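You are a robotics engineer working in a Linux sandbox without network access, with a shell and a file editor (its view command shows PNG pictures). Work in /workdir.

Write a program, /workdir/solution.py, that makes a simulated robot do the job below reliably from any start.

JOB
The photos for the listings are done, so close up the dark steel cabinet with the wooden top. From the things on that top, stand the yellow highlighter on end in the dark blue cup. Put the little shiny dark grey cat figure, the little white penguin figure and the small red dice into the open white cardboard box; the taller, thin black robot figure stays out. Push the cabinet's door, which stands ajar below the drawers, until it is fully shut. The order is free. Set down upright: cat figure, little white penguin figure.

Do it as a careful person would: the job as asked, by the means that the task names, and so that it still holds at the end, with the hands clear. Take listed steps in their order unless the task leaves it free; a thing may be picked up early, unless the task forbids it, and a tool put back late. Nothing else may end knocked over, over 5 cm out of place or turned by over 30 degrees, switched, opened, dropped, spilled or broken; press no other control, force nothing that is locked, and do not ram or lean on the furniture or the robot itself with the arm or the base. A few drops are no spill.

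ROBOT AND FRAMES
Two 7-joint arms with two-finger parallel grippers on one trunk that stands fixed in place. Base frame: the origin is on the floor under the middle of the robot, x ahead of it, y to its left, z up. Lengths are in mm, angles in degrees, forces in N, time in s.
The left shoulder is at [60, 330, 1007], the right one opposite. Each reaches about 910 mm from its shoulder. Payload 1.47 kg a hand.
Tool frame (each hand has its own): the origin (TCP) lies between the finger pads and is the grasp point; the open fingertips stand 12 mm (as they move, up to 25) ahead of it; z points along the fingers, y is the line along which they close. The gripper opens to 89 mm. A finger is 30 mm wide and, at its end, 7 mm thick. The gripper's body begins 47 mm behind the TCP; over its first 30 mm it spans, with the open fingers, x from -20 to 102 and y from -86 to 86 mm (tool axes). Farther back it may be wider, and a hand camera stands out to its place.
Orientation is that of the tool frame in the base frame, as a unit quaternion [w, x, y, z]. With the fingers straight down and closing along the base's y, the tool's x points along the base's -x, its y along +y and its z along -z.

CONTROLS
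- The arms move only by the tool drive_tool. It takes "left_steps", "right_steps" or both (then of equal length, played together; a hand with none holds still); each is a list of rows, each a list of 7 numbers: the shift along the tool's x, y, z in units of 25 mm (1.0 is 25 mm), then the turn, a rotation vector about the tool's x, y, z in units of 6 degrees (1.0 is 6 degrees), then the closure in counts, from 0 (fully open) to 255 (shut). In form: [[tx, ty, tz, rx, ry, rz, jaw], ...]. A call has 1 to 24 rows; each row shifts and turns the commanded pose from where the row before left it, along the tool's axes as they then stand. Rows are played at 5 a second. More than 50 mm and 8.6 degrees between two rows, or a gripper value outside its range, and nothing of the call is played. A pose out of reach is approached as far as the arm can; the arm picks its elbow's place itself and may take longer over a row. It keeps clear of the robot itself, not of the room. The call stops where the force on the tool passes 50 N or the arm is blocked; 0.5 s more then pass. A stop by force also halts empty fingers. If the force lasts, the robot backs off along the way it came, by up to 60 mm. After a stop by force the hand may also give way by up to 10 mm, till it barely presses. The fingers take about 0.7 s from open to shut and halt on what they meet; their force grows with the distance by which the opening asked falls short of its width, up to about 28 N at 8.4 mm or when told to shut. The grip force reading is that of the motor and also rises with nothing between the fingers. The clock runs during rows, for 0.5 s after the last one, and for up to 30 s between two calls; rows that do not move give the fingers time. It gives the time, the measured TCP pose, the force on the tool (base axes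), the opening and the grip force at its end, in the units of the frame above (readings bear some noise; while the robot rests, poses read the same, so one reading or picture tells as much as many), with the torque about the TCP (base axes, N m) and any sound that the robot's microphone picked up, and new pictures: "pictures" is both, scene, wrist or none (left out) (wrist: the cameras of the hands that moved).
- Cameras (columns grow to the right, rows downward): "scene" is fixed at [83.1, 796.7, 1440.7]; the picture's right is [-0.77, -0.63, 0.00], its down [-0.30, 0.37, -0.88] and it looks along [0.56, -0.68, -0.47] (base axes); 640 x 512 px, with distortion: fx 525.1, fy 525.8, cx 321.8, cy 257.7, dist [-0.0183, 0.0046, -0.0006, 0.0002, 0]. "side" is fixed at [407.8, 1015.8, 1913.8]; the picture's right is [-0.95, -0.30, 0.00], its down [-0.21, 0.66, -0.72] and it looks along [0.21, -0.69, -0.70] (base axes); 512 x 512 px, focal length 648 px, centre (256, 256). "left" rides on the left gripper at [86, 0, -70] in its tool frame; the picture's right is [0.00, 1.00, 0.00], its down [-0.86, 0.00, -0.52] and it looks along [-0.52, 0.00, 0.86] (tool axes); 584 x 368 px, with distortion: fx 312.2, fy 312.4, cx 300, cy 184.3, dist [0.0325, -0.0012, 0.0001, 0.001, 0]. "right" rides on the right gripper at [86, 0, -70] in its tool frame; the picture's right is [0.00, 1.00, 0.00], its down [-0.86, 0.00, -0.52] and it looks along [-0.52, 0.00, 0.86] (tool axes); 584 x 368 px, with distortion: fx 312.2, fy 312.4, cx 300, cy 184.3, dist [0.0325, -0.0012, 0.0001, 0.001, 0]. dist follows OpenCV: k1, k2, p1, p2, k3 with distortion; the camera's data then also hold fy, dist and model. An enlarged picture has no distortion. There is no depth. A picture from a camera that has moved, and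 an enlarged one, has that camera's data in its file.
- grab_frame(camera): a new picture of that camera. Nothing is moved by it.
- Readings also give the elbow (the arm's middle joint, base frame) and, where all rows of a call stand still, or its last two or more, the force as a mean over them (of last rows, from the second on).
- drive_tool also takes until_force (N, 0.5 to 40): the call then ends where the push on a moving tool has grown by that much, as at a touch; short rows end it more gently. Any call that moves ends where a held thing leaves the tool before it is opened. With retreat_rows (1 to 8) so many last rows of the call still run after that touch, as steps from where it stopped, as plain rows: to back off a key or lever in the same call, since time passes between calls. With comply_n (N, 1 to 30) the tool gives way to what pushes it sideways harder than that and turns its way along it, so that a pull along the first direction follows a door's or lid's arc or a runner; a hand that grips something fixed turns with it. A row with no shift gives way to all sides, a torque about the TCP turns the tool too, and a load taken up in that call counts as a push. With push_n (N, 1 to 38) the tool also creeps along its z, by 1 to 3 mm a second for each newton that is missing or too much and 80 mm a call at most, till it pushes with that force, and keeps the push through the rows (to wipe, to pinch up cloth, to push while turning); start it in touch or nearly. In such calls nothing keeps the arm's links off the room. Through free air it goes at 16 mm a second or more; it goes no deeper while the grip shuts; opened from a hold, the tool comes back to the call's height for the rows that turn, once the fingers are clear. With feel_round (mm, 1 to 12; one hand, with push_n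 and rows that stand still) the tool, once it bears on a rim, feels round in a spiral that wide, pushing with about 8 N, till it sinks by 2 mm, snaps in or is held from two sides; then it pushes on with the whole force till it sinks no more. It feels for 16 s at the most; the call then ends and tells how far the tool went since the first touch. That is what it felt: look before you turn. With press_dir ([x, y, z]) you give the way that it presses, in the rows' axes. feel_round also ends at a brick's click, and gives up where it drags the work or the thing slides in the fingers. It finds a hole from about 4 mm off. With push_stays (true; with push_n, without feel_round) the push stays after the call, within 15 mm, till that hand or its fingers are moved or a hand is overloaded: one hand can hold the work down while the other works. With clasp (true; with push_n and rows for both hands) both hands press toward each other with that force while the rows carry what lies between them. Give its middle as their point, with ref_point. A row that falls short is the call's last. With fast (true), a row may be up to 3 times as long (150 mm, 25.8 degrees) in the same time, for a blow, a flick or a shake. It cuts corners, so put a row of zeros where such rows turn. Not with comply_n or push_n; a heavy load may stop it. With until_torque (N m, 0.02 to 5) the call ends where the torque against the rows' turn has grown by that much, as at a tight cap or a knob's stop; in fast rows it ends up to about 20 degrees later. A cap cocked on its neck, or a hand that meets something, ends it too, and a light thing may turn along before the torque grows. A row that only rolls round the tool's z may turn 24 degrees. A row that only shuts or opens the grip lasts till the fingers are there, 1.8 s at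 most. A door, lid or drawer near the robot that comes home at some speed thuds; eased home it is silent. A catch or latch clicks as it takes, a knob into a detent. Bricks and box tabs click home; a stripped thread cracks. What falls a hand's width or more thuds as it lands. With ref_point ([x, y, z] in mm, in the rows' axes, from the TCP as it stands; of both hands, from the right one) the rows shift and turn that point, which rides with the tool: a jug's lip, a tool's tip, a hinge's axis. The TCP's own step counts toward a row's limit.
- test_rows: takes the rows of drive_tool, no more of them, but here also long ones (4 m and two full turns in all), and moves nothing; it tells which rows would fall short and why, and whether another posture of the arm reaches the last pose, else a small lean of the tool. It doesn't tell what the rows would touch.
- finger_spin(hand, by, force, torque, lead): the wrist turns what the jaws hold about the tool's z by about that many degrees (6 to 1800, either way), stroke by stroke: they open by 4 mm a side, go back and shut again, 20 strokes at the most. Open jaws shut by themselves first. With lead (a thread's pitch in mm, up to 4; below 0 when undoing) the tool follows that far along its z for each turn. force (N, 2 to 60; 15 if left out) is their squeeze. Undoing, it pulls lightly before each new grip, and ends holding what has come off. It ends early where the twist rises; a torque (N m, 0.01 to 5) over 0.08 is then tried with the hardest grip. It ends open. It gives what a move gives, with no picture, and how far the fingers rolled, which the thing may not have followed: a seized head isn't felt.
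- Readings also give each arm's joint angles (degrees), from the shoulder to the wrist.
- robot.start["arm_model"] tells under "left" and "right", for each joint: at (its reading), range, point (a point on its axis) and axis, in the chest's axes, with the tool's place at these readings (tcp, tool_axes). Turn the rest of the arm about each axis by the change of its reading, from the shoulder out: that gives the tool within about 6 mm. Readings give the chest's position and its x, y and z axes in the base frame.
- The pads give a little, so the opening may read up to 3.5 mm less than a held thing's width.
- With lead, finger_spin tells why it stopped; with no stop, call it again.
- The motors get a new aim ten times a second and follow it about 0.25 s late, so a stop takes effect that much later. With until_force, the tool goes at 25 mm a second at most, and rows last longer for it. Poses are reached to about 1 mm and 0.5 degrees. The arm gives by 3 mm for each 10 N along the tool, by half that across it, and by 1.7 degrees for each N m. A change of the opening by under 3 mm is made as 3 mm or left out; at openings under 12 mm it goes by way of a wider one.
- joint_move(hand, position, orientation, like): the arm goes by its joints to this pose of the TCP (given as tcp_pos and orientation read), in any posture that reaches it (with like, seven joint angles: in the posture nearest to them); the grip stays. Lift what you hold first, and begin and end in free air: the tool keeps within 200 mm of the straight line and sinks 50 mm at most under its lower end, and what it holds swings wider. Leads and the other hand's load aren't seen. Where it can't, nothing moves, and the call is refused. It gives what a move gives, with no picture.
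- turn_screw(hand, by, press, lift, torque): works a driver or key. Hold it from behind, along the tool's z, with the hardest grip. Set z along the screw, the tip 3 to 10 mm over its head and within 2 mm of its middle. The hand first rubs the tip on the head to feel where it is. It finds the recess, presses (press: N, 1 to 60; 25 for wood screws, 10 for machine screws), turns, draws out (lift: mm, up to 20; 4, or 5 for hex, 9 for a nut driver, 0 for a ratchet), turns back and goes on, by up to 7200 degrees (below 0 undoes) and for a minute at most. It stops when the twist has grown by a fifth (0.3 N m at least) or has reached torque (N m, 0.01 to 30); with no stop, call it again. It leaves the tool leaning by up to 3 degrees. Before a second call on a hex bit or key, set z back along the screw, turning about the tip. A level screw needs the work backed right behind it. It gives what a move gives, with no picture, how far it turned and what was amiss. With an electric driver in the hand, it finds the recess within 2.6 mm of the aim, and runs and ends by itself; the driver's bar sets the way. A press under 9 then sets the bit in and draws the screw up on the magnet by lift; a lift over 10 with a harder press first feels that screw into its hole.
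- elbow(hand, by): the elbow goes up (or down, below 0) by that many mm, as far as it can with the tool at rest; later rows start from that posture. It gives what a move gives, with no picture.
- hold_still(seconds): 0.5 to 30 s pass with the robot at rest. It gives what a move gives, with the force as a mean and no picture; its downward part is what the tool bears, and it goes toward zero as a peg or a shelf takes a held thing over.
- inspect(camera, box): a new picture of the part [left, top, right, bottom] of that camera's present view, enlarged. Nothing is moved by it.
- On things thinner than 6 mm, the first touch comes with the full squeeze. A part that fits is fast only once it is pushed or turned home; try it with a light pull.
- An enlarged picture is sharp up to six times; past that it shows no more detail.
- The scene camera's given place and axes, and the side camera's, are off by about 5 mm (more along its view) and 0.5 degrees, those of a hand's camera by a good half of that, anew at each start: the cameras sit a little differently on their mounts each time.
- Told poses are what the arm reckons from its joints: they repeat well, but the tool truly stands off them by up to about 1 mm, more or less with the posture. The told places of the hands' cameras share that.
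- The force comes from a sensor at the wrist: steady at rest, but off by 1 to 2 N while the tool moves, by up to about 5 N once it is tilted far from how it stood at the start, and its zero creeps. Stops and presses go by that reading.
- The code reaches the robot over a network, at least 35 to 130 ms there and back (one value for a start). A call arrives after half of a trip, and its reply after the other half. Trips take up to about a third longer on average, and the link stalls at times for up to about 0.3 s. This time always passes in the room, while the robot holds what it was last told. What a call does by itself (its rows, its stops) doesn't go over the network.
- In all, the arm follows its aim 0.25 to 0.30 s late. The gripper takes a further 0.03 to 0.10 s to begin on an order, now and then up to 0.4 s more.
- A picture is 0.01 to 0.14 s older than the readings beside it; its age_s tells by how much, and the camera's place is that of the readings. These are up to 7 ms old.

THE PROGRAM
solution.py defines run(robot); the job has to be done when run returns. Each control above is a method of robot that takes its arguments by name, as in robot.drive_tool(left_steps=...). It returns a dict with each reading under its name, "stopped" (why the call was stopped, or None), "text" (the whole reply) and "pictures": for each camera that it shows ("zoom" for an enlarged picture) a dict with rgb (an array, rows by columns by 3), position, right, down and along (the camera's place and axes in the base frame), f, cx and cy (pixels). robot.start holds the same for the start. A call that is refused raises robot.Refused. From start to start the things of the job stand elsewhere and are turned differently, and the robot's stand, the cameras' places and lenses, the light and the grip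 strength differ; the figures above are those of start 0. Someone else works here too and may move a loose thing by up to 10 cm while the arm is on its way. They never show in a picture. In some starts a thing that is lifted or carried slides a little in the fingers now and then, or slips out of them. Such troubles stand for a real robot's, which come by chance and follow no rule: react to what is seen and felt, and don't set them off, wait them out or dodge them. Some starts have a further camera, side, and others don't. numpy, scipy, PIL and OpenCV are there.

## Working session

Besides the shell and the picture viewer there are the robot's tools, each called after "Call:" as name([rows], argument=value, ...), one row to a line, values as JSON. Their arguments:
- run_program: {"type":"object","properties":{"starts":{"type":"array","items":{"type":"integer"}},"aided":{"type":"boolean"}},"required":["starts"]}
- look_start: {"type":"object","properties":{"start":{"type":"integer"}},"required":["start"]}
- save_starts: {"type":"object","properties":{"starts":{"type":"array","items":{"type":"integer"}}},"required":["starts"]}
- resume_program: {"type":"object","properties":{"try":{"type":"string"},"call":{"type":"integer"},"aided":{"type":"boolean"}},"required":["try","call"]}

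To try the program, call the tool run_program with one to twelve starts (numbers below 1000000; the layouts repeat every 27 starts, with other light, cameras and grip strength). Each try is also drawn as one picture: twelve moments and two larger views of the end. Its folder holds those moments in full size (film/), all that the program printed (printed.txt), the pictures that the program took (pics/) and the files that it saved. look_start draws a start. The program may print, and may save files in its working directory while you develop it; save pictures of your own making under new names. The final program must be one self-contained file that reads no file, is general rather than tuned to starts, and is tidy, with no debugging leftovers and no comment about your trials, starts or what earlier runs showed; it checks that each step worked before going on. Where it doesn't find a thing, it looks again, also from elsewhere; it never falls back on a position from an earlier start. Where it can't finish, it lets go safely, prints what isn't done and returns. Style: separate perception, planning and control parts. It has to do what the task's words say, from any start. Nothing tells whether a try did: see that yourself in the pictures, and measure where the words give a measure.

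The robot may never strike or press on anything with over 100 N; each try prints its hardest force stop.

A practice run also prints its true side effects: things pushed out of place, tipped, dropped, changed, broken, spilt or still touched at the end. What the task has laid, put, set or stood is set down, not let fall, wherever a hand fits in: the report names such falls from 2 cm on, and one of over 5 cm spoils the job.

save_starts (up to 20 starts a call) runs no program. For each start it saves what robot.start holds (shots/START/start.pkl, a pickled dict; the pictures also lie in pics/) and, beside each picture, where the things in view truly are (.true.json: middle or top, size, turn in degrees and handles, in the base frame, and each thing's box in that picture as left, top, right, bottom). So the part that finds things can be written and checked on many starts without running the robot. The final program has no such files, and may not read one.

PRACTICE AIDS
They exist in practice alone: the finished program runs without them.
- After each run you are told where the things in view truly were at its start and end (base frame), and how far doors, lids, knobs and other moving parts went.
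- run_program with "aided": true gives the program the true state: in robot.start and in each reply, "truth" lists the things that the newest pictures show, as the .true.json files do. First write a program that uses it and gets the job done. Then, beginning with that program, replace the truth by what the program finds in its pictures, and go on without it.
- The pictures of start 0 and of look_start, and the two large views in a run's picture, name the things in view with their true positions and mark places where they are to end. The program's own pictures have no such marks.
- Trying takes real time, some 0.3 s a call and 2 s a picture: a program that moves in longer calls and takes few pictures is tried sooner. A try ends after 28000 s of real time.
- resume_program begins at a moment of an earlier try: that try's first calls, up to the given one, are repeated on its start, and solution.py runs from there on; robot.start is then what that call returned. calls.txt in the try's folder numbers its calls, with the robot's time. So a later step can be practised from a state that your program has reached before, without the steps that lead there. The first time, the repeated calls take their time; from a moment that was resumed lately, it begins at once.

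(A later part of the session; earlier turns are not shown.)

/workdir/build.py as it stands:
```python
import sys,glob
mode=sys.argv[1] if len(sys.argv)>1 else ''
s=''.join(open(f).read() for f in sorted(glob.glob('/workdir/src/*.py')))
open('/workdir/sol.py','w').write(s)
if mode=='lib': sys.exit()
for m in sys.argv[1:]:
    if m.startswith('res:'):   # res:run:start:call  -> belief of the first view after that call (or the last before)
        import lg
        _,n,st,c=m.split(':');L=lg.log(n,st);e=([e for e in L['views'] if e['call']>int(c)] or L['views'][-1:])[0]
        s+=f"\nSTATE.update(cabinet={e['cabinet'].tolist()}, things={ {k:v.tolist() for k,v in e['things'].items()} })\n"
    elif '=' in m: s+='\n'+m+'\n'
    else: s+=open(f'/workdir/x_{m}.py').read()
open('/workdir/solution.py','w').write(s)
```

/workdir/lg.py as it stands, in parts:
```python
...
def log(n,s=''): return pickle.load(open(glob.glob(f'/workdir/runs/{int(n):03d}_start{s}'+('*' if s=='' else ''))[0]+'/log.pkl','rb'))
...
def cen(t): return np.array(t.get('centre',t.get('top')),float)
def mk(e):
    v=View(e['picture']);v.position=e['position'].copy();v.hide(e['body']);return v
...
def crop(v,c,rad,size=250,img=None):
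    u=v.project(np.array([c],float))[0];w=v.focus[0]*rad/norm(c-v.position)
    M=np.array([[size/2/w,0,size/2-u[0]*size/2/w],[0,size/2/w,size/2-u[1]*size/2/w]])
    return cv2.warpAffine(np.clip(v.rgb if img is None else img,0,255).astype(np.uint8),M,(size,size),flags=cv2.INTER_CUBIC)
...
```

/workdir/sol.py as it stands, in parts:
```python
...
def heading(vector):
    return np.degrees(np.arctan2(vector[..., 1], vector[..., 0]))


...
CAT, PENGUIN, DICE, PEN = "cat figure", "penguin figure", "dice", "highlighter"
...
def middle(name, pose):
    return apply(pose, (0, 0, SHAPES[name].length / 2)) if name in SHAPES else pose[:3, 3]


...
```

```bash
cd /workdir && cat runs/035_start2345/notes.txt | cut -c1-130; (OMP_NUM_THREADS=1 python3 off.py > off_c.txt 2>&1; tail -32 off_c.txt | cut -c1-140)
```

```text
642 #12 look_into_box  box[0,1] dic[0,1] cat[-2,-1] missing ['highlighter']
653 #27 look_into_cup  cup[0,-1] hig[16,5]
653 #0 survey  cat[-2,-1] pen/L[2,2] dic[0,1] hig[16,5] rob[245,953] cup[0,-1] box[0,1]
668 #32 examine  pen/L[0,0]
689 #46 pick peng l cost 9.0 w24.4 h27 rest True
699    touch False dz1.3 w24.4
703 #63 set_down  pen/L[-1,2] tilt 93
717 #71 examine  pen/L[0,0]
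742 #84 pick peng l cost 5.1 w15.8 h48 rest False
754    touch True dz2.5 w15.8
757 #104 set_down  pen[1,1] tilt 0
771 #115 look_into_box  box[0,1] dic[0,1] pen[-2,0] cat[-2,-1] missing []
792 #128 look_at_door 25.0
854 #145 push_door True
872 #163 look_at_door None
0 B860 hig l 3.6 t60,-18 | dic l 3.1 t41,41 d12 | pen l 2.4 t48,48 | cat l 1.3 t48,48 6s
1 B897 hig l 4.0 t60,-18 | dic l 4.1 t48,48 d17 | pen l 3.1 t55,55 | cat l 2.2 t41,41 5s
2 B598 hig l 3.3 t48,-30 | dic l 0.0 t0,0 | pen l 0.0 t0,0 | cat l 0.0 t0,0 6s
3 B547 hig l 2.7 t60,-14 | dic l 0.1 t25,25 | pen l 0.0 t0,0 | cat l 0.0 t15,15 6s
4 B788 hig l 5.6 t48,-34 | dic l 0.6 t25,25 | pen l 0.7 t41,41 | cat l 0.5 t48,48 13s
5 B614 hig l 4.9 t-38,28 | dic l 0.2 t0,0 | pen l 0.0 t0,0 | cat l 0.0 t0,0 7s
6 B786 hig r 9.1 t-38,44 | dic l 0.3 t34,34 | pen l 1.0 t55,55 | cat r 1.0 t41,41 15s
7 B858 hig l 2.5 t60,-14 | dic l 7.3 t41,41 d12 | pen l 3.4 t48,48 | cat l 1.0 t41,41 7s
8 B857 hig l 2.1 t60,-14 | dic l 2.4 t34,34 d6 | pen r 1.6 t48,48 | cat l 0.5 t41,41 9s
9 B482 hig l 4.5 t-38,28 | dic l 2.1 t15,15 | pen l 0.0 t0,0 | cat l 0.0 t15,15 5s
10 B825 hig r 3.3 t60,-18 | dic l 1.6 t34,34 d6 | pen r 3.4 t55,55 | cat l 0.3 t34,34 10s
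11 B789 hig l 2.1 t60,-14 | dic r 3.2 t41,41 d12 | pen l 0.8 t48,48 | cat l 0.8 t48,48 13s
12 B836 hig r 3.2 t60,-14 | dic l 2.8 t41,41 | pen l 1.1 t48,48 | cat r 0.8 t41,41 10s
13 B897 hig l 3.6 t60,-18 | dic l 4.6 t48,48 d17 | pen l 2.8 t48,48 | cat r* 5.9 t34,34 | cat l 2.7 t41,41 5s
14 B855 hig l 3.6 t60,-18 | dic l 4.3 t41,41 d12 | pen l 1.3 t41,41 | cat l 3.3 t55,55 6s
15 B804 hig r 5.2 t60,-26 | dic r 0.5 t34,34 | pen r 0.6 t34,34 | cat r 0.3 t41,41 17s
16 B630 hig l 4.1 t48,-30 | dic l 0.5 t15,15 | pen l 0.0 t15,15 | cat l 0.0 t0,0 5s
17 B869 hig l 6.2 t-38,28 | dic l 4.5 t41,41 d12 | pen l 3.8 t41,41 | cat l 2.6 t41,41 5s
18 B858 hig l 2.1 t60,-14 | dic l 3.0 t48,48 d6 | pen l 1.6 t48,48 | cat l 0.9 t48,48 6s
19 B876 hig l 3.0 t60,-22 | dic l 3.2 t41,41 d12 | pen l 1.8 t41,41 | cat l 1.4 t55,55 4s
20 B610 hig l 3.7 t48,-30 | dic l 0.0 t0,0 | pen l 0.2 t25,25 | cat l 0.0 t0,0 5s
21 B883 hig l 4.0 t60,-18 | dic r* 7.5 t41,41 | dic l 4.2 t41,41 d17 | pen l 3.8 t48,48 | cat l 2.0 t41,41 6s
22 B871 hig l 2.1 t60,-14 | dic l 3.8 t48,48 d17 | pen l 2.7 t41,41 | cat l 2.4 t55,55 5s
23 B503 hig l* 5.1 t-20,-20 | hig l 2.1 t60,-14 | dic l 0.0 t0,0 | pen l 0.0 t0,0 | cat l 0.0 t0,0 7s
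24 B816 hig l 10.7 t36,-31 | dic l 1.2 t34,34 | pen l 0.9 t41,41 | cat l 0.5 t48,48 8s
25 B577 hig l* 5.1 t0,0 | hig l 2.1 t60,-14 | dic l 0.1 t25,25 | pen l 0.0 t0,0 | cat l 0.0 t15,15 6s
26 B729 hig l 3.6 t60,-18 | dic l 0.1 t25,25 | pen l 1.3 t55,55 | cat l 0.3 t34,34 5s
```

```bash
cd /workdir && python3 build.py dev slip
```

```text
(no output)
```

Call:
run_program(starts=[300,301,302,303,304,305,306,307,308,309,310,311], aided=true)

```text
start 300: the program ran to its end; ended at 660 s after 487 calls; force stops 0; side effects: none; picture: runs/036_start300/film.png
truly, at the start (base frame, mm): highlighter middle [477.0, 639.0, 937.0], turned 37.0 degrees; little cat figure middle [619.0, 612.0, 955.0], turned 48.0 degrees; open white box top [390.0, 760.0, 933.0], turned 52.0 degrees; little penguin figure middle [558.0, 550.0, 950.0], turned -87.0 degrees; dice middle [348.0, 584.0, 939.0], turned 32.0 degrees; second cabinet door middle [393.0, 292.0, 382.0], turned to 25.0 degrees (shut 0.0, open 110.0); light tent button middle [483.0, 292.0, 1130.0], slid to -0.0 (shut 0.0, open 2.0); turntable button middle [654.0, 209.0, 988.0], slid to -0.0 (shut 0.0, open 2.0); open box middle [390.0, 760.0, 960.0], turned 52.0 degrees
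truly, at the end (base frame, mm): highlighter middle [285.0, 881.0, 983.0], turned -58.0 degrees; little cat figure middle [392.0, 800.0, 958.0], turned 18.0 degrees; open white box top [390.0, 760.0, 933.0], turned 52.0 degrees; little penguin figure middle [430.0, 778.0, 953.0], turned 105.0 degrees; dice middle [387.0, 738.0, 942.0], turned -98.0 degrees; second cabinet door middle [506.0, 369.0, 382.0], turned to -0.0 degrees (shut 0.0, open 110.0); open box middle [390.0, 760.0, 960.0], turned 52.0 degrees; brush cup middle [294.0, 870.0, 985.0], turned 126.0 degrees; light tent button middle [483.0, 292.0, 1130.0], slid to -0.0 (shut 0.0, open 2.0)
truly, parts that move: second cabinet door turns from 0 (shut) to 110 (open) degrees: 25 at the start, 0 to 25 on the way, -0 at the end; light tent button slides from 0 (shut) to 2 (open) mm: -0 at the start, -0 to -0 on the way, -0 at the end; turntable button slides from 0 (shut) to 2 (open) mm: -0 at the start, -0 to -0 on the way, -0 at the end; third cabinet shallow drawer slides from 0 (shut) to 320 (open) mm: 0 at the start, 0 to 0 on the way, 0 at the end; second cabinet shallow drawer slides from 0 (shut) to 320 (open) mm: 0 at the start, 0 to 0 on the way, 0 at the end; second cabinet tool drawer slides from 0 (shut) to 320 (open) mm: 0 at the start, 0 to 0 on the way, 0 at the end; turntable plate turns from 0 (shut) to 360 (open) degrees: -0 at the start, -0 to -0 on the way, -0 at the end; second cabinet lowest drawer slides from 0 (shut) to 320 (open) mm: 0 at the start, 0 to 0 on the way, 0 at the end
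Looking again, since the highlighter is not in the hand
Looking again, since the penguin figure is not in the hand
Looking again, since the penguin figure is not in the hand
All done.

start 301: the program ran to its end; ended at 552 s after 372 calls; force stops 0; side effects: none; picture: runs/036_start301/film.png
truly, at the start (base frame, mm): highlighter middle [643.0, -29.0, 937.0], turned -165.0 degrees; pen cup top [847.0, 296.0, 934.0], turned -103.0 degrees; little cat figure middle [724.0, -124.0, 955.0], turned 22.0 degrees; open white box top [812.0, 109.0, 933.0], turned 169.0 degrees; little penguin figure middle [616.0, -128.0, 950.0], turned -11.0 degrees; dice middle [682.0, 294.0, 939.0], turned 170.0 degrees; second cabinet door middle [484.0, -171.0, 382.0], turned to 25.0 degrees (shut 0.0, open 110.0); light tent button middle [547.0, -235.0, 1130.0], slid to -0.0 (shut 0.0, open 2.0)
truly, at the end (base frame, mm): highlighter middle [859.0, 290.0, 983.0], turned 68.0 degrees; pen cup top [847.0, 296.0, 934.0], turned -103.0 degrees; little cat figure middle [794.0, 140.0, 958.0], turned -52.0 degrees; open white box top [812.0, 109.0, 933.0], turned 169.0 degrees; little penguin figure middle [824.0, 114.0, 953.0], turned 41.0 degrees; dice middle [785.0, 103.0, 942.0], turned 140.0 degrees; second cabinet door middle [619.0, -197.0, 382.0], turned to -0.0 degrees (shut 0.0, open 110.0)
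truly, parts that move: second cabinet door turns from 0 (shut) to 110 (open) degrees: 25 at the start, -0 to 25 on the way, -0 at the end; light tent button slides from 0 (shut) to 2 (open) mm: -0 at the start, -0 to -0 on the way, -0 at the end; turntable plate turns from 0 (shut) to 360 (open) degrees: -0 at the start, -0 to -0 on the way, -0 at the end; third cabinet shallow drawer slides from 0 (shut) to 320 (open) mm: 0 at the start, 0 to 0 on the way, 0 at the end; second cabinet shallow drawer slides from 0 (shut) to 320 (open) mm: 0 at the start, 0 to 0 on the way, 0 at the end; second cabinet tool drawer slides from 0 (shut) to 320 (open) mm: 0 at the start, 0 to 0 on the way, 0 at the end; second cabinet lowest drawer slides from 0 (shut) to 320 (open) mm: 0 at the start, 0 to 0 on the way, 0 at the end; third cabinet tool drawer slides from 0 (shut) to 320 (open) mm: 0 at the start, 0 to 0 on the way, 0 at the end
Looking again, since the dice is not where it was
Looking again, since the cat figure is not in the hand
All done.

start 302: the program ran to its end; ended at 455 s after 333 calls; force stops 0; side effects: none; picture: runs/036_start302/film.png
truly, at the start (base frame, mm): highlighter middle [406.0, 635.0, 937.0], turned 30.0 degrees; pen cup top [267.0, 703.0, 934.0], turned 25.0 degrees; little cat figure middle [499.0, 682.0, 955.0], turned -40.0 degrees; open white box top [316.0, 883.0, 933.0], turned 111.0 degrees; little penguin figure middle [415.0, 436.0, 950.0], turned 89.0 degrees; dice middle [371.0, 726.0, 939.0], turned 111.0 degrees; second cabinet door middle [357.0, 257.0, 382.0], turned to 25.0 degrees (shut 0.0, open 110.0); light tent button middle [448.0, 257.0, 1130.0], slid to -0.0 (shut 0.0, open 2.0)
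truly, at the end (base frame, mm): highlighter middle [252.0, 707.0, 983.0], turned -46.0 degrees; pen cup top [267.0, 703.0, 934.0], turned 25.0 degrees; little cat figure middle [345.0, 844.0, 958.0], turned -5.0 degrees; open white box top [316.0, 885.0, 933.0], turned 111.0 degrees; little penguin figure middle [291.0, 895.0, 953.0], turned 16.0 degrees; dice middle [335.0, 891.0, 942.0], turned 95.0 degrees; second cabinet door middle [470.0, 334.0, 382.0], turned to -0.0 degrees (shut 0.0, open 110.0); brush cup middle [267.0, 703.0, 985.0], turned 25.0 degrees
truly, parts that move: second cabinet door turns from 0 (shut) to 110 (open) degrees: 25 at the start, -0 to 25 on the way, -0 at the end; light tent button slides from 0 (shut) to 2 (open) mm: -0 at the start, -0 to -0 on the way, -0 at the end; turntable plate turns from 0 (shut) to 360 (open) degrees: -0 at the start, -0 to -0 on the way, -0 at the end; third cabinet shallow drawer slides from 0 (shut) to 320 (open) mm: 0 at the start, 0 to 0 on the way, 0 at the end; second cabinet shallow drawer slides from 0 (shut) to 320 (open) mm: 0 at the start, 0 to 0 on the way, 0 at the end; second cabinet tool drawer slides from 0 (shut) to 320 (open) mm: 0 at the start, 0 to 0 on the way, 0 at the end; second cabinet lowest drawer slides from 0 (shut) to 320 (open) mm: 0 at the start, 0 to 0 on the way, 0 at the end; third cabinet tool drawer slides from 0 (shut) to 320 (open) mm: 0 at the start, 0 to 0 on the way, 0 at the end
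Looking again, since the penguin figure is not in the hand
All done.

start 303: the program ran to its end; ended at 539 s after 369 calls; force stops 0; side effects: none; picture: runs/036_start303/film.png
truly, at the start (base frame, mm): highlighter middle [583.0, -244.0, 937.0], turned -86.0 degrees; pen cup top [850.0, -77.0, 934.0], turned -158.0 degrees; little cat figure middle [753.0, -365.0, 955.0], turned 47.0 degrees; open white box top [804.0, 89.0, 933.0], turned 86.0 degrees; little penguin figure middle [647.0, -284.0, 950.0], turned -132.0 degrees; dice middle [712.0, -92.0, 939.0], turned -55.0 degrees; second cabinet door middle [434.0, -421.0, 382.0], turned to 25.0 degrees (shut 0.0, open 110.0); light tent button middle [497.0, -485.0, 1130.0], slid to -0.0 (shut 0.0, open 2.0)
truly, at the end (base frame, mm): highlighter middle [856.0, -59.0, 983.0], turned -87.0 degrees; pen cup top [850.0, -77.0, 934.0], turned -158.0 degrees; little cat figure middle [806.0, 138.0, 958.0], turned 20.0 degrees; open white box top [804.0, 89.0, 933.0], turned 86.0 degrees; little penguin figure middle [826.0, 59.0, 953.0], turned -89.0 degrees; dice middle [810.0, 98.0, 942.0], turned -2.0 degrees; second cabinet door middle [569.0, -447.0, 382.0], turned to -0.0 degrees (shut 0.0, open 110.0); light tent button middle [497.0, -485.0, 1130.0], slid to -0.0 (shut 0.0, open 2.0)
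truly, parts that move: second cabinet door turns from 0 (shut) to 110 (open) degrees: 25 at the start, -0 to 25 on the way, -0 at the end; light tent button slides from 0 (shut) to 2 (open) mm: -0 at the start, -0 to -0 on the way, -0 at the end; third cabinet shallow drawer slides from 0 (shut) to 320 (open) mm: 0 at the start, 0 to 0 on the way, 0 at the end; turntable button slides from 0 (shut) to 2 (open) mm: -0 at the start, -0 to -0 on the way, -0 at the end; turntable plate turns from 0 (shut) to 360 (open) degrees: -0 at the start, -0 to -0 on the way, -0 at the end; second cabinet shallow drawer slides from 0 (shut) to 320 (open) mm: 0 at the start, 0 to 0 on the way, 0 at the end; second cabinet tool drawer slides from 0 (shut) to 320 (open) mm: 0 at the start, 0 to 0 on the way, 0 at the end; second cabinet lowest drawer slides from 0 (shut) to 320 (open) mm: 0 at the start, 0 to 0 on the way, 0 at the end
Looking again, since the cat figure is not in the hand
All done.

start 304: the program ran to its end; ended at 499 s after 353 calls; force stops 0; side effects: none; picture: runs/036_start304/film.png
truly, at the start (base frame, mm): highlighter middle [647.0, -155.0, 937.0], turned 1.0 degrees; pen cup top [665.0, 218.0, 934.0], turned -76.0 degrees; little cat figure middle [702.0, -4.0, 955.0], turned -137.0 degrees; open white box top [902.0, 187.0, 933.0], turned 115.0 degrees; little penguin figure middle [769.0, -167.0, 950.0], turned -99.0 degrees; dice middle [766.0, 174.0, 939.0], turned -56.0 degrees; second cabinet door middle [434.0, -221.0, 382.0], turned to 25.0 degrees (shut 0.0, open 110.0); light tent button middle [497.0, -285.0, 1130.0], slid to -0.0 (shut 0.0, open 2.0); turntable button middle [560.0, -465.0, 988.0], slid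 to -0.0 (shut 0.0, open 2.0)
truly, at the end (base frame, mm): highlighter middle [674.0, 229.0, 983.0], turned -136.0 degrees; little cat figure middle [902.0, 233.0, 958.0], turned -89.0 degrees; open white box top [902.0, 187.0, 933.0], turned 115.0 degrees; little penguin figure middle [863.0, 219.0, 953.0], turned -50.0 degrees; dice middle [902.0, 197.0, 942.0], turned -105.0 degrees; second cabinet door middle [569.0, -246.0, 382.0], turned to -0.0 degrees (shut 0.0, open 110.0)
truly, parts that move: second cabinet door turns from 0 (shut) to 110 (open) degrees: 25 at the start, -0 to 25 on the way, -0 at the end; light tent button slides from 0 (shut) to 2 (open) mm: -0 at the start, -0 to -0 on the way, -0 at the end; turntable button slides from 0 (shut) to 2 (open) mm: -0 at the start, -0 to -0 on the way, -0 at the end; turntable plate turns from 0 (shut) to 360 (open) degrees: -0 at the start, -0 to -0 on the way, -0 at the end; third cabinet shallow drawer slides from 0 (shut) to 320 (open) mm: 0 at the start, 0 to 0 on the way, 0 at the end; second cabinet shallow drawer slides from 0 (shut) to 320 (open) mm: 0 at the start, 0 to 0 on the way, 0 at the end; second cabinet tool drawer slides from 0 (shut) to 320 (open) mm: 0 at the start, 0 to 0 on the way, 0 at the end; second cabinet lowest drawer slides from 0 (shut) to 320 (open) mm: 0 at the start, 0 to 0 on the way, 0 at the end
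Looking again, since the penguin figure is not in the hand
Looking again, since the penguin figure is not in the hand
All done.

start 305: the program ran to its end; ended at 889 s after 639 calls; force stops 0; side effects: none; picture: runs/036_start305/film.png
truly, at the start (base frame, mm): highlighter middle [552.0, -250.0, 937.0], turned -49.0 degrees; pen cup top [636.0, 187.0, 934.0], turned 128.0 degrees; little cat figure middle [656.0, -150.0, 955.0], turned -174.0 degrees; open white box top [849.0, 5.0, 933.0], turned 146.0 degrees; little penguin figure middle [651.0, -322.0, 950.0], turned 151.0 degrees; dice middle [535.0, 81.0, 939.0], turned 103.0 degrees; second cabinet door middle [384.0, -371.0, 382.0], turned to 25.0 degrees (shut 0.0, open 110.0); light tent button middle [447.0, -435.0, 1130.0], slid to -0.0 (shut 0.0, open 2.0)
truly, at the end (base frame, mm): highlighter middle [632.0, 199.0, 981.0], turned -71.0 degrees; little cat figure middle [870.0, -2.0, 958.0], turned -12.0 degrees; open white box top [849.0, 5.0, 933.0], turned 146.0 degrees; little penguin figure middle [818.0, 6.0, 953.0], turned 29.0 degrees; dice middle [844.0, 36.0, 942.0], turned 82.0 degrees; second cabinet door middle [519.0, -397.0, 382.0], turned to -0.0 degrees (shut 0.0, open 110.0); light tent button middle [447.0, -435.0, 1130.0], slid to -0.0 (shut 0.0, open 2.0)
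truly, parts that move: second cabinet door turns from 0 (shut) to 110 (open) degrees: 25 at the start, -0 to 25 on the way, -0 at the end; light tent button slides from 0 (shut) to 2 (open) mm: -0 at the start, -0 to -0 on the way, -0 at the end; turntable button slides from 0 (shut) to 2 (open) mm: -0 at the start, -0 to -0 on the way, -0 at the end; third cabinet shallow drawer slides from 0 (shut) to 320 (open) mm: 0 at the start, 0 to 0 on the way, 0 at the end; second cabinet shallow drawer slides from 0 (shut) to 320 (open) mm: 0 at the start, 0 to 0 on the way, 0 at the end; second cabinet tool drawer slides from 0 (shut) to 320 (open) mm: 0 at the start, 0 to 0 on the way, 0 at the end; turntable plate turns from 0 (shut) to 360 (open) degrees: -0 at the start, -0 to -0 on the way, -0 at the end; second cabinet lowest drawer slides from 0 (shut) to 320 (open) mm: 0 at the start, 0 to 0 on the way, 0 at the end
Looking again, since the highlighter is not in the hand
Looking again, since the dice is not where it was
Looking again, since the dice is not in the hand
Looking again, since the penguin figure is not in the hand
Looking again, since the penguin figure is not in the hand
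Looking again, since the penguin figure is not in the hand
Looking again, since the cat figure is not in the hand
Looking again, since the cat figure is not in the hand
All done.

start 306: the program ran to its end; ended at 732 s after 520 calls; force stops 0; side effects: none; picture: runs/036_start306/film.png
truly, at the start (base frame, mm): highlighter middle [467.0, 491.0, 937.0], turned -152.0 degrees; pen cup top [333.0, 798.0, 934.0], turned 125.0 degrees; little cat figure middle [593.0, 507.0, 955.0], turned -6.0 degrees; open white box top [419.0, 643.0, 933.0], turned -160.0 degrees; little penguin figure middle [275.0, 546.0, 950.0], turned 66.0 degrees; dice middle [315.0, 705.0, 939.0], turned -19.0 degrees; second cabinet door middle [393.0, 222.0, 382.0], turned to 25.0 degrees (shut 0.0, open 110.0); light tent button middle [483.0, 221.0, 1130.0], slid to -0.0 (shut 0.0, open 2.0); turntable button middle [654.0, 138.0, 988.0], slid to -0.0 (shut 0.0, open 2.0)
truly, at the end (base frame, mm): highlighter middle [476.0, 666.0, 942.0], turned -72.0 degrees; pen cup top [333.0, 798.0, 934.0], turned 125.0 degrees; little cat figure middle [433.0, 672.0, 958.0], turned 47.0 degrees; open white box top [421.0, 646.0, 933.0], turned -160.0 degrees; little penguin figure middle [376.0, 651.0, 953.0], turned 17.0 degrees; dice middle [428.0, 627.0, 942.0], turned 165.0 degrees; second cabinet door middle [506.0, 299.0, 382.0], turned to -0.0 degrees (shut 0.0, open 110.0); open box middle [421.0, 646.0, 960.0], turned -160.0 degrees; brush cup middle [333.0, 798.0, 985.0], turned 125.0 degrees
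truly, parts that move: second cabinet door turns from 0 (shut) to 110 (open) degrees: 25 at the start, -0 to 25 on the way, -0 at the end; light tent button slides from 0 (shut) to 2 (open) mm: -0 at the start, -0 to -0 on the way, -0 at the end; turntable button slides from 0 (shut) to 2 (open) mm: -0 at the start, -0 to -0 on the way, -0 at the end; third cabinet shallow drawer slides from 0 (shut) to 320 (open) mm: 0 at the start, 0 to 0 on the way, 0 at the end; second cabinet shallow drawer slides from 0 (shut) to 320 (open) mm: 0 at the start, 0 to 0 on the way, 0 at the end; turntable plate turns from 0 (shut) to 360 (open) degrees: -0 at the start, -0 to -0 on the way, -0 at the end; second cabinet tool drawer slides from 0 (shut) to 320 (open) mm: 0 at the start, 0 to 0 on the way, 0 at the end; second cabinet lowest drawer slides from 0 (shut) to 320 (open) mm: 0 at the start, 0 to 0 on the way, 0 at the end
Looking again, since the highlighter is not where it was
Looking again, since the highlighter is not in the hand
No hand can bring the highlighter into the cup from where it is
Looking again, since the dice is not where it was
Looking again, since the penguin figure is not in the hand
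No hand can bring the highlighter into the cup from where it is
No hand can bring the highlighter into the cup from where it is
Not done: the highlighter is not in the cup as asked

start 307: the program ran to its end; ended at 891 s after 584 calls; force stops 0; side effects: none; picture: runs/036_start307/film.png
truly, at the start (base frame, mm): highlighter middle [581.0, -76.0, 937.0], turned 72.0 degrees; pen cup top [604.0, 71.0, 934.0], turned 88.0 degrees; little cat figure middle [724.0, -49.0, 955.0], turned -137.0 degrees; open white box top [840.0, 72.0, 933.0], turned -28.0 degrees; little penguin figure middle [756.0, -280.0, 950.0], turned -35.0 degrees; dice middle [678.0, 116.0, 939.0], turned 166.0 degrees; second cabinet door middle [434.0, -321.0, 382.0], turned to 25.0 degrees (shut 0.0, open 110.0); light tent button middle [497.0, -385.0, 1130.0], slid to -0.0 (shut 0.0, open 2.0); brush cup middle [604.0, 71.0, 985.0], turned 88.0 degrees
truly, at the end (base frame, mm): highlighter middle [605.0, 87.0, 983.0], turned -101.0 degrees; pen cup top [604.0, 71.0, 934.0], turned 88.0 degrees; little cat figure middle [794.0, 75.0, 958.0], turned -147.0 degrees; open white box top [840.0, 72.0, 933.0], turned -28.0 degrees; little penguin figure middle [844.0, 57.0, 953.0], turned -170.0 degrees; dice middle [832.0, 99.0, 942.0], turned -83.0 degrees; second cabinet door middle [569.0, -347.0, 382.0], turned to -0.0 degrees (shut 0.0, open 110.0); light tent button middle [497.0, -385.0, 1130.0], slid to -0.0 (shut 0.0, open 2.0)
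truly, parts that move: second cabinet door turns from 0 (shut) to 110 (open) degrees: 25 at the start, -0 to 25 on the way, -0 at the end; light tent button slides from 0 (shut) to 2 (open) mm: -0 at the start, -0 to -0 on the way, -0 at the end; turntable button slides from 0 (shut) to 2 (open) mm: -0 at the start, -0 to -0 on the way, -0 at the end; third cabinet shallow drawer slides from 0 (shut) to 320 (open) mm: 0 at the start, 0 to 0 on the way, 0 at the end; turntable plate turns from 0 (shut) to 360 (open) degrees: -0 at the start, -0 to -0 on the way, -0 at the end; second cabinet shallow drawer slides from 0 (shut) to 320 (open) mm: 0 at the start, 0 to 0 on the way, 0 at the end; second cabinet tool drawer slides from 0 (shut) to 320 (open) mm: 0 at the start, 0 to 0 on the way, 0 at the end; second cabinet lowest drawer slides from 0 (shut) to 320 (open) mm: 0 at the start, 0 to 0 on the way, 0 at the end
Looking again, since the penguin figure is not in the hand
Looking again, since the penguin figure is not in the hand
All done.

start 308: the program ran to its end; ended at 414 s after 288 calls; force stops 0; side effects: none; picture: runs/036_start308/film.png
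truly, at the start (base frame, mm): highlighter middle [627.0, -97.0, 937.0], turned 11.0 degrees; pen cup top [621.0, 100.0, 934.0], turned 74.0 degrees; little cat figure middle [630.0, -291.0, 955.0], turned 180.0 degrees; open white box top [815.0, 116.0, 933.0], turned 22.0 degrees; little penguin figure middle [723.0, -178.0, 950.0], turned -141.0 degrees; dice middle [827.0, -118.0, 939.0], turned -5.0 degrees; second cabinet door middle [434.0, -321.0, 382.0], turned to 25.0 degrees (shut 0.0, open 110.0); brush cup middle [621.0, 100.0, 985.0], turned 74.0 degrees
truly, at the end (base frame, mm): highlighter middle [633.0, 105.0, 981.0], turned -153.0 degrees; pen cup top [621.0, 100.0, 934.0], turned 74.0 degrees; little cat figure middle [856.0, 129.0, 958.0], turned 124.0 degrees; open white box top [815.0, 116.0, 933.0], turned 22.0 degrees; little penguin figure middle [826.0, 105.0, 953.0], turned -149.0 degrees; dice middle [785.0, 100.0, 942.0], turned 21.0 degrees; second cabinet door middle [569.0, -346.0, 382.0], turned to -0.0 degrees (shut 0.0, open 110.0)
truly, parts that move: second cabinet door turns from 0 (shut) to 110 (open) degrees: 25 at the start, -0 to 25 on the way, -0 at the end; turntable button slides from 0 (shut) to 2 (open) mm: -0 at the start, -0 to -0 on the way, -0 at the end; turntable plate turns from 0 (shut) to 360 (open) degrees: -0 at the start, -0 to -0 on the way, -0 at the end; third cabinet shallow drawer slides from 0 (shut) to 320 (open) mm: 0 at the start, 0 to 0 on the way, 0 at the end; second cabinet shallow drawer slides from 0 (shut) to 320 (open) mm: 0 at the start, 0 to 0 on the way, 0 at the end; second cabinet tool drawer slides from 0 (shut) to 320 (open) mm: 0 at the start, 0 to 0 on the way, 0 at the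 end; second cabinet lowest drawer slides from 0 (shut) to 320 (open) mm: 0 at the start, 0 to 0 on the way, 0 at the end; third cabinet tool drawer slides from 0 (shut) to 320 (open) mm: 0 at the start, 0 to 0 on the way, 0 at the end
Looking again, since the cat figure is not in the hand
All done.

start 309: the program ran to its end; ended at 1404 s after 1023 calls; force stops 0; side effects: mini figure tipped; mini figure was dropped, not set down; little cat figure was let fall 8 cm into its place; picture: runs/036_start309/film.png
truly, at the start (base frame, mm): highlighter middle [529.0, -134.0, 937.0], turned -110.0 degrees; pen cup top [657.0, -106.0, 934.0], turned 139.0 degrees; little cat figure middle [802.0, -309.0, 955.0], turned 14.0 degrees; open white box top [841.0, 42.0, 933.0], turned 48.0 degrees; little penguin figure middle [555.0, -337.0, 950.0], turned -131.0 degrees; dice middle [714.0, 38.0, 939.0], turned 21.0 degrees; second cabinet door middle [384.0, -371.0, 382.0], turned to 25.0 degrees (shut 0.0, open 110.0); brush cup middle [657.0, -106.0, 985.0], turned 139.0 degrees
truly, at the end (base frame, mm): highlighter middle [667.0, -103.0, 982.0], turned -175.0 degrees; little cat figure middle [837.0, -256.0, 942.0], turned 55.0 degrees; open white box top [841.0, 42.0, 933.0], turned 48.0 degrees; little penguin figure middle [866.0, 72.0, 953.0], turned -88.0 degrees; dice middle [853.0, 32.0, 942.0], turned 28.0 degrees; second cabinet door middle [384.0, -371.0, 382.0], turned to 25.0 degrees (shut 0.0, open 110.0); little robot figure middle [800.0, 250.0, 968.0], turned 180.0 degrees; open box middle [841.0, 42.0, 960.0], turned 48.0 degrees; third cabinet shallow drawer middle [663.0, 243.0, 813.0], slid to 0.0 (shut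 0.0, open 320.0); brush cup middle [657.0, -106.0, 985.0], turned 139.0 degrees; third cabinet tool drawer middle [661.0, 243.0, 729.0], slid to 0.0 (shut 0.0, open 320.0); light tent plug middle [968.0, -100.0, 1060.0], turned -90.0 degrees; light tent cord middle [881.0, -200.0, 946.0]
truly, parts that move: second cabinet door turns from 0 (shut) to 110 (open) degrees: 25 at the start, 25 to 25 on the way, 25 at the end; turntable button slides from 0 (shut) to 2 (open) mm: -0 at the start, -0 to -0 on the way, -0 at the end; third cabinet shallow drawer slides from 0 (shut) to 320 (open) mm: 0 at the start, 0 to 0 on the way, 0 at the end; turntable plate turns from 0 (shut) to 360 (open) degrees: -0 at the start, -0 to -0 on the way, -0 at the end; second cabinet shallow drawer slides from 0 (shut) to 320 (open) mm: 0 at the start, 0 to 0 on the way, 0 at the end; second cabinet tool drawer slides from 0 (shut) to 320 (open) mm: 0 at the start, 0 to 0 on the way, 0 at the end; third cabinet tool drawer slides from 0 (shut) to 320 (open) mm: 0 at the start, 0 to 0 on the way, 0 at the end; third cabinet lowest drawer slides from 0 (shut) to 320 (open) mm: 0 at the start, 0 to 0 on the way, 0 at the end
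Looking again, since the cat figure is not in the hand
Looking again, since the cat figure is not where it was
Looking again, since the cat figure is not where it was
Looking again, since the cat figure is not where it was
Looking again, since the cat figure is not where it was
Looking again, since the cat figure is not where it was
Looking again, since the cat figure is not where it was
Looking again, since the cat figure is not where it was
Looking again, since the cat figure is not where it was
Looking again, since the cat figure is not where it was
Looking again, since the cat figure is not where it was
Looking again, since the cat figure is not where it was
Looking again, since the cat figure is not where it was
Looking again, since the cat figure is not where it was
Looking again, since the cat figure is not where it was
Looking again, since the cat figure is not where it was
 in work
    self.stow(name, thorough)
    ~~~~~~~~~^^^^^^^^^^^^^^^^
  File "solution.py", line 2106, in stow
    if self.world.is_stowed(name) or not self.advance(name, thorough):
                                         ~~~~~~~~~~~~^^^^^^^^^^^^^^^^
  File "solution.py", line 2083, in advance
    self.survey(thorough)
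    ~~~~~~~~~~~^^^^^^^^^^
  File "solution.py", line 2229, in outer
    try: r = inner(self, *a, **k)
             ~~~~~^^^^^^^^^^^^^^^
  File "solution.py", line 1900, in survey
    views += self.look(hand, *look)
             ~~~~~~~~~^^^^^^^^^^^^^
  File "solution.py", line 1876, in look
    return [self.eyes.view(hand)]
            ~~~~~~~~~~~~~~^^^^^^
  File "solution.py", line 2208, in _viewed
    if len(VIEWS) > MOST_VIEWS: raise RuntimeError('too many pictures')
                                ^^^^^^^^^^^^^^^^^^^^^^^^^^^^^^^^^^^^^^^
RuntimeError: too many pictures

start 310: the program ran to its end; ended at 539 s after 381 calls; force stops 0; side effects: none; picture: runs/036_start310/film.png
truly, at the start (base frame, mm): highlighter middle [726.0, -14.0, 937.0], turned 139.0 degrees; pen cup top [700.0, 242.0, 934.0], turned 137.0 degrees; little cat figure middle [760.0, -272.0, 955.0], turned -160.0 degrees; open white box top [921.0, 92.0, 933.0], turned -4.0 degrees; little penguin figure middle [706.0, -95.0, 950.0], turned 149.0 degrees; dice middle [704.0, 138.0, 939.0], turned -121.0 degrees; second cabinet door middle [434.0, -321.0, 382.0], turned to 25.0 degrees (shut 0.0, open 110.0); light tent button middle [497.0, -385.0, 1130.0], slid to -0.0 (shut 0.0, open 2.0); brush cup middle [700.0, 242.0, 985.0], turned 137.0 degrees
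truly, at the end (base frame, mm): highlighter middle [698.0, 231.0, 983.0], turned -74.0 degrees; little cat figure middle [875.0, 109.0, 958.0], turned 9.0 degrees; open white box top [921.0, 92.0, 933.0], turned -4.0 degrees; little penguin figure middle [904.0, 119.0, 953.0], turned -178.0 degrees; dice middle [894.0, 78.0, 942.0], turned 165.0 degrees; second cabinet door middle [569.0, -346.0, 382.0], turned to -0.0 degrees (shut 0.0, open 110.0); light tent button middle [497.0, -385.0, 1130.0], slid to -0.0 (shut 0.0, open 2.0)
truly, parts that move: second cabinet door turns from 0 (shut) to 110 (open) degrees: 25 at the start, -0 to 25 on the way, -0 at the end; light tent button slides from 0 (shut) to 2 (open) mm: -0 at the start, -0 to -0 on the way, -0 at the end; turntable button slides from 0 (shut) to 2 (open) mm: -0 at the start, -0 to -0 on the way, -0 at the end; turntable plate turns from 0 (shut) to 360 (open) degrees: -0 at the start, -0 to -0 on the way, -0 at the end; third cabinet shallow drawer slides from 0 (shut) to 320 (open) mm: 0 at the start, 0 to 0 on the way, 0 at the end; second cabinet shallow drawer slides from 0 (shut) to 320 (open) mm: 0 at the start, 0 to 0 on the way, 0 at the end; third cabinet tool drawer slides from 0 (shut) to 320 (open) mm: 0 at the start, 0 to 0 on the way, 0 at the end; second cabinet tool drawer slides from 0 (shut) to 320 (open) mm: 0 at the start, 0 to 0 on the way, 0 at the end
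Looking again, since the highlighter is not in the hand
Looking again, since the highlighter is not in the hand
Looking again, since the cat figure is not in the hand
All done.

start 311: the program ran to its end; ended at 513 s after 346 calls; force stops 0; side effects: none; picture: runs/036_start311/film.png
truly, at the start (base frame, mm): highlighter middle [653.0, 24.0, 937.0], turned 173.0 degrees; pen cup top [711.0, 342.0, 934.0], turned -98.0 degrees; little cat figure middle [856.0, -79.0, 955.0], turned -156.0 degrees; open white box top [908.0, 258.0, 933.0], turned 140.0 degrees; little penguin figure middle [720.0, 122.0, 950.0], turned -115.0 degrees; dice middle [861.0, 34.0, 939.0], turned 87.0 degrees; second cabinet door middle [484.0, -171.0, 382.0], turned to 25.0 degrees (shut 0.0, open 110.0); light tent button middle [547.0, -235.0, 1130.0], slid to -0.0 (shut 0.0, open 2.0); turntable button middle [610.0, -415.0, 988.0], slid to -0.0 (shut 0.0, open 2.0)
truly, at the end (base frame, mm): highlighter middle [720.0, 333.0, 984.0], turned -39.0 degrees; pen cup top [711.0, 342.0, 934.0], turned -98.0 degrees; little cat figure middle [906.0, 284.0, 958.0], turned -105.0 degrees; open white box top [908.0, 258.0, 933.0], turned 140.0 degrees; little penguin figure middle [867.0, 273.0, 953.0], turned -84.0 degrees; dice middle [949.0, 221.0, 942.0], turned 85.0 degrees; second cabinet door middle [619.0, -196.0, 382.0], turned to -0.0 degrees (shut 0.0, open 110.0)
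truly, parts that move: second cabinet door turns from 0 (shut) to 110 (open) degrees: 25 at the start, -0 to 25 on the way, -0 at the end; light tent button slides from 0 (shut) to 2 (open) mm: -0 at the start, -0 to -0 on the way, -0 at the end; turntable button slides from 0 (shut) to 2 (open) mm: -0 at the start, -0 to -0 on the way, -0 at the end; turntable plate turns from 0 (shut) to 360 (open) degrees: -0 at the start, -0 to -0 on the way, -0 at the end; third cabinet shallow drawer slides from 0 (shut) to 320 (open) mm: 0 at the start, 0 to 0 on the way, 0 at the end; second cabinet shallow drawer slides from 0 (shut) to 320 (open) mm: 0 at the start, 0 to 0 on the way, 0 at the end; second cabinet tool drawer slides from 0 (shut) to 320 (open) mm: 0 at the start, 0 to 0 on the way, 0 at the end; second cabinet lowest drawer slides from 0 (shut) to 320 (open) mm: 0 at the start, 0 to 0 on the way, 0 at the end
Looking again, since the cat figure is not in the hand
Looking again, since the cat figure is not in the hand
All done.
```

```bash
cd /workdir && for s in 300 304 305 307 310 311; do echo "== $s"; grep -E "X |LET GO|STOP|TILT|MISS|pick|slide" runs/036_start$s/notes.txt | cut -c1-100; done; echo == 306; grep -vE "touch|door" runs/036_start306/notes.txt | cut -c1-130 | head -16; echo == 309;  grep -vE "touch|door" runs/036_start309/notes.txt | cut -c1-130 | sed -n 12,34p
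```

```text
== 300
46 #18 pick high l cost 2.6 w16.0 h90 rest False
47 LET GO of highlighter [ 438.8  675.6 1088.6]
58 #36 set_down X the highlighter is not in the hand
92 #56 pick high l cost 2.2 w16.0 h90 rest False
145 #97 pick dice l cost 0.0 w19.2 h27 rest False
216 LET GO of penguin figure [ 559.3  550.2 1035.5]
219 #155 pick X the penguin figure is not in the hand
258 #189 pick peng l cost -0.7 w26.4 h32 rest True
306 #226 pick peng l cost 5.1 w16.0 h48 rest False
308 STOP 241 stopped (left hand): the held thing left the tool; the commanded pose 
308 #240 set_down X the left arm left its path: stopped (left hand): the held thing left the tool; t
358 #263 pick peng l cost 11.8 w24.0 h20 rest True
433 #316 pick peng l cost 5.2 w16.0 h48 rest False
514 #386 pick cat  l cost 0.0 w15.2 h54 rest False
== 304
42 #17 pick high l cost 2.8 w16.0 h90 rest False
98 #57 pick dice l cost 7.0 w24.8 h32 rest False
148 #101 pick peng l cost 4.3 w15.2 h52 rest False
150 LET GO of penguin figure [ 807.   -35.  1063.2]
156 #114 set_down X the penguin figure is not in the hand
212 #134 pick peng r cost 1.4 w20.8 h42 rest True
217 STOP 164 stopped (right hand): the held thing left the tool; the commanded pose
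217 #160 set_down X the right arm left its path: stopped (right hand): the held thing left the tool;
270 #191 pick peng l cost 10.5 w16.0 h46 rest True
324 #227 pick peng l cost 2.5 w16.0 h53 rest False
390 #279 pick cat  l cost 2.7 w16.8 h60 rest False
== 305
41 LET GO of highlighter [ 579.1 -210.5 1030.9]
43 #18 pick X the highlighter is not in the hand
76 #44 pick high l cost 2.1 w15.9 h90 rest False
124 #83 pick X the dice is not where it was
153 #101 pick dice l cost 2.5 w18.8 h32 rest False
165 STOP 123 stopped in row 7 (left hand): the held thing left the tool; the comman
167 #116 set_down X the left hand fell short by 4 mm: stopped in row 7 (left hand): the held thing l
241 LET GO of penguin figure [ 633.3 -305.2 1055.8]
243 #157 pick X the penguin figure is not in the hand
307 STOP 233 stopped in row 6 (right hand): the held thing left the tool; the comma
307 #209 pick X the penguin figure is not in the hand
378 #261 pick peng r cost 15.2 w23.2 h23 rest True
434 STOP 325 stopped in row 9 (left hand): the held thing left the tool; the comman
434 #311 pick X the penguin figure is not in the hand
477 #347 pick peng l cost 10.0 w16.8 h48 rest False
568 STOP 429 stopped in row 9 (right hand): the held thing left the tool; the comma
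568 #403 pick X the cat figure is not in the hand
643 STOP 484 stopped in row 6 (right hand): the held thing left the tool; the comma
643 #459 pick X the cat figure is not in the hand
716 #514 pick cat  r cost 8.3 w14.8 h49 rest False
725 #538 set_down X the box is a little off
== 307
58 #19 pick high r cost 3.3 w16.0 h90 rest False
126 #67 pick dice l cost 1.6 w19.2 h32 rest False
216 LET GO of penguin figure [ 744.5 -263.1 1056.3]
218 #129 pick X the penguin figure is not in the hand
409 #155 survey  cat[1,2] pen:MISSING dic[-1,-1] hig[1,-18] rob[852,301] cup[2,-2] box[0,-1]
444 #275 pick cat  l cost 0.2 w15.2 h55 rest False
542 #312 survey  cat[1,2] pen[3,5]!TILT166 dic[-1,-1] hig[1,-18] rob[854,300] cup[2,-2] box[0,-1]
560 #363 examine  pen[-2,3]!TILT166
594 #372 pick X the penguin figure is not in the hand
676 #435 pick peng r cost 9.2 w15.6 h48 rest True
747 #493 pick peng l cost 0.9 w15.6 h52 rest False
== 310
43 LET GO of highlighter [ 677.    29.4 1031. ]
45 #19 pick X the highlighter is not in the hand
77 STOP 62 stopped in row 7 (left hand): the held thing left the tool; the comman
77 #46 pick X the highlighter is not in the hand
108 #71 pick high l cost 4.7 w22.8 h23 rest False
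154 #103 pick dice l cost 4.3 w19.1 h31 rest False
219 #153 pick peng l cost 3.5 w14.7 h52 rest False
298 LET GO of cat figure [ 750.1 -258.1 1059. ]
300 #200 pick X the cat figure is not in the hand
349 #252 pick cat  l cost 11.8 w15.6 h50 rest True
409 #295 pick cat  l cost 3.8 w13.6 h60 rest False
== 311
46 #18 pick high l cost 3.6 w22.0 h20 rest False
95 #53 pick dice l cost 4.3 w19.2 h32 rest False
166 #103 pick peng l cost 1.5 w16.0 h53 rest False
249 #154 pick cat  r cost 5.7 w15.2 h53 rest True
251 LET GO of cat figure [ 735.5   79.6 1056. ]
254 #180 set_down X the cat figure is not in the hand
320 #212 pick cat  l cost 10.0 w15.6 h49 rest False
322 STOP 233 stopped (left hand): the held thing left the tool; the commanded pose 
322 #232 set_down X the left arm left its path: stopped (left hand): the held thing left the tool; t
375 #253 pick cat  l cost 6.8 w15.6 h49 rest False
== 306
23 #0 survey  cat[3,0] pen[3,-1] dic[2,1] hig/L[2,2] rob[246,954] cup[0,1] box[1,0]
36 #18 pick X the highlighter is not where it was
52 #27 survey  cat[2,0] pen[3,-2] dic[2,0] hig/L[1,0] rob[248,959] cup[-1,0] box[1,0]
77 #42 pick high l cost 5.0 w16.0 h88 rest False
79 LET GO of highlighter [ 498.2  637.2 1100.9]
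86 #60 set_down X the highlighter is not in the hand
128 #87 look_into_box  box[-1,1] hig/L[2,6] missing []
128 #66 survey  cat[4,-1] pen[1,-2] dic[2,1] hig/L[2,6] rob[247,958] cup[0,0] box[-1,1]
150 #101 pick X the dice is not where it was
166 #114 survey  cat[3,0] pen[3,-1] dic[2,0] hig/L[2,6] rob[247,957] cup[0,0] box[-1,1]
188 #129 pick dice l cost 2.5 w26.4 h30 rest False
211 #145 set_down  dic[-3,-2] tilt 0
224 #161 look_into_box  box[-1,0] hig/L[0,4] dic[1,1] missing []
246 #174 examine  pen[0,1]
270 #192 pick peng l cost 0.0 w23.6 h31 rest False
272 LET GO of penguin figure [ 338.8  603.7 1081.5]
== 309
238 #166 examine  cat[-1,-2]
274 #174 pick cat  r cost 0.9 w15.2 h55 rest False
275 LET GO of cat figure [ 799.4 -211.  1051.9]
281 #199 set_down X the cat figure is not in the hand
316 #221 look_into_box  box[0,-1] dic[0,-1] pen[0,-2] missing ['cat figure']
358 #251 look_into_box  box[0,-1] dic[0,-1] pen[0,-1] missing ['cat figure']
380 #205 survey  cat/L[-9,3] pen[0,-1] dic[0,-1] hig[-13,-2] rob[801,248] cup[-3,1] box[0,-1]
402 #281 examine X the cat figure is not where it was
427 #300 look_into_box  box[0,-1] dic[0,-1] pen[0,-1] missing ['cat figure']
450 #292 survey  cat/L[-4,10] pen[0,-1] dic[0,-1] hig[-13,-2] rob[802,249] cup[-3,1] box[0,-1]
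468 #330 examine X the cat figure is not where it was
489 #348 look_into_box  box[0,-1] dic[0,-1] pen[0,-1] missing ['cat figure']
510 #340 survey  cat/L[-9,6] pen[0,-1] dic[0,-1] hig[-13,-2] rob[801,250] cup[-3,1] box[0,-1]
529 #378 examine X the cat figure is not where it was
554 #396 look_into_box  box[1,-1] dic[0,-1] pen[0,-2] missing ['cat figure']
573 #388 survey  cat/L[-5,10] pen[0,-2] dic[0,-1] hig[-13,-2] rob[802,250] cup[-3,1] box[1,-1]
592 #426 examine X the cat figure is not where it was
616 #444 look_into_box  box[1,0] dic[1,0] pen[1,-1] missing ['cat figure']
638 #436 survey  cat/L[-5,10] pen[1,-1] dic[1,0] hig[-13,-2] rob[801,249] cup[-3,1] box[1,0]
656 #474 examine X the cat figure is not where it was
679 #484 survey  cat/L[-5,10] pen[1,-1] dic[1,0] hig[-13,-2] rob[802,250] cup[-3,1] box[1,0]
696 #508 examine X the cat figure is not where it was
719 #518 survey  cat/L[-4,10] pen[1,-1] dic[1,0] hig[-13,-2] rob[802,250] cup[-3,1] box[1,0]
```

```bash
cd /workdir && cat > t71.py <<'E'
from lg import *
L=log(36,309)
ims=[]
for e in L['views']:
    if e['tag']=='examine' and 281<=e['call']<=400:
        v=mk(e); t=e['truth'][CAT]; print(e['call'],t, middle(CAT,e['things'][CAT]), heading(e['things'][CAT][:3,2]))
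        ims.append(crop(v,cen(t),70,400))
cv2.imwrite('v.png',cv2.cvtColor(np.vstack([np.hstack(ims[:3]),np.hstack(ims[3:6])]),cv2.COLOR_RGB2BGR))
E
OMP_NUM_THREADS=1 python3 t71.py; sed -n 78,116p src/28_eyes.py
```

```text
287 {'name': 'little cat figure', 'centre': [837.0, -256.0, 942.0], 'size': [23.0, 20.0, 50.0], 'yaw': 55.0, 'tilt': 100, 'foot_top_z': [927.0, 957.0]} [ 827.9 -252.8  939. ] 150.66188346702913
292 {'name': 'little cat figure', 'centre': [837.0, -256.0, 942.0], 'size': [23.0, 20.0, 50.0], 'yaw': 55.0, 'tilt': 100, 'foot_top_z': [927.0, 957.0]} [ 827.9 -252.8  939. ] 150.66188346702913
335 {'name': 'little cat figure', 'centre': [837.0, -256.0, 942.0], 'size': [23.0, 20.0, 50.0], 'yaw': 55.0, 'tilt': 100, 'foot_top_z': [927.0, 957.0]} [ 832.5 -245.6  939. ] 125.38433550530037
340 {'name': 'little cat figure', 'centre': [837.0, -256.0, 942.0], 'size': [23.0, 20.0, 50.0], 'yaw': 55.0, 'tilt': 100, 'foot_top_z': [927.0, 957.0]} [ 832.5 -245.6  939. ] 125.38433550530037
383 {'name': 'little cat figure', 'centre': [837.0, -256.0, 942.0], 'size': [23.0, 20.0, 50.0], 'yaw': 55.0, 'tilt': 100, 'foot_top_z': [927.0, 957.0]} [ 828.1 -250.4  939. ] 145.55420574690626
388 {'name': 'little cat figure', 'centre': [837.0, -256.0, 942.0], 'size': [23.0, 20.0, 50.0], 'yaw': 55.0, 'tilt': 100, 'foot_top_z': [927.0, 957.0]} [ 828.1 -250.4  939. ] 145.55420574690626
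    """The thing's pose as close views show it, or None if it is gone. It stays as it was if they cannot tell."""
    believed = world.things[name]
    search = search_for(name, views, world, name in world.contents(BOX), traced=not is_upright(believed))
    if search.judge(believed).shown < 0.25:
        return believed
    fit = search.refine(believed, 4, 0.3 if name in GOALS else 0.1)
    return fit.pose if fit.shown > 0.1 and fit.match > LEAST_MATCH.get(name, -0.2) else None


def examined(name, views, world):
    """The figure's pose, standing or lying, as close views of its place show it, or None if it is gone."""
    boxed, believed = name in world.contents(BOX), world.things[name]
    search = search_for(name, views, world, boxed, traced=True)
    if search.judge(believed).shown < 0.25:
        return believed
    fit = resting_fit(search, name, middle(name, believed), world.floor_under(name))
    return fit.pose if fit.match > -0.1 and fit.filled > 0.5 else None


def check_box(views, world):
    """Bring the box and its contents up to date, and look in it for the things that are missing."""
    box = tracked(BOX, views, world)
    if box is None:
        world.forget(BOX)
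        return
    world.things[BOX] = box
    for name in world.contents(BOX):
        world.things[name] = (examined if name in FIGURES else tracked)(name, views, world)
        if world.things[name] is None:
            world.forget(name)
    find_things([name for name in world.missing() if name in GOALS], views, world, boxed=True)


def shows_pen_in_cup(view, world):
    mouth = view.cover(world.things[CUP], [CUP_RIM], -6) & view.clear
    scale = view.focus[0] / norm(world.things[CUP][:3, 3] + CUP_HEIGHT / 2 * UP - view.position)
    return np.sum(mouth & (view.tints["green"] > 0.3)) > 60 * scale ** 2
```

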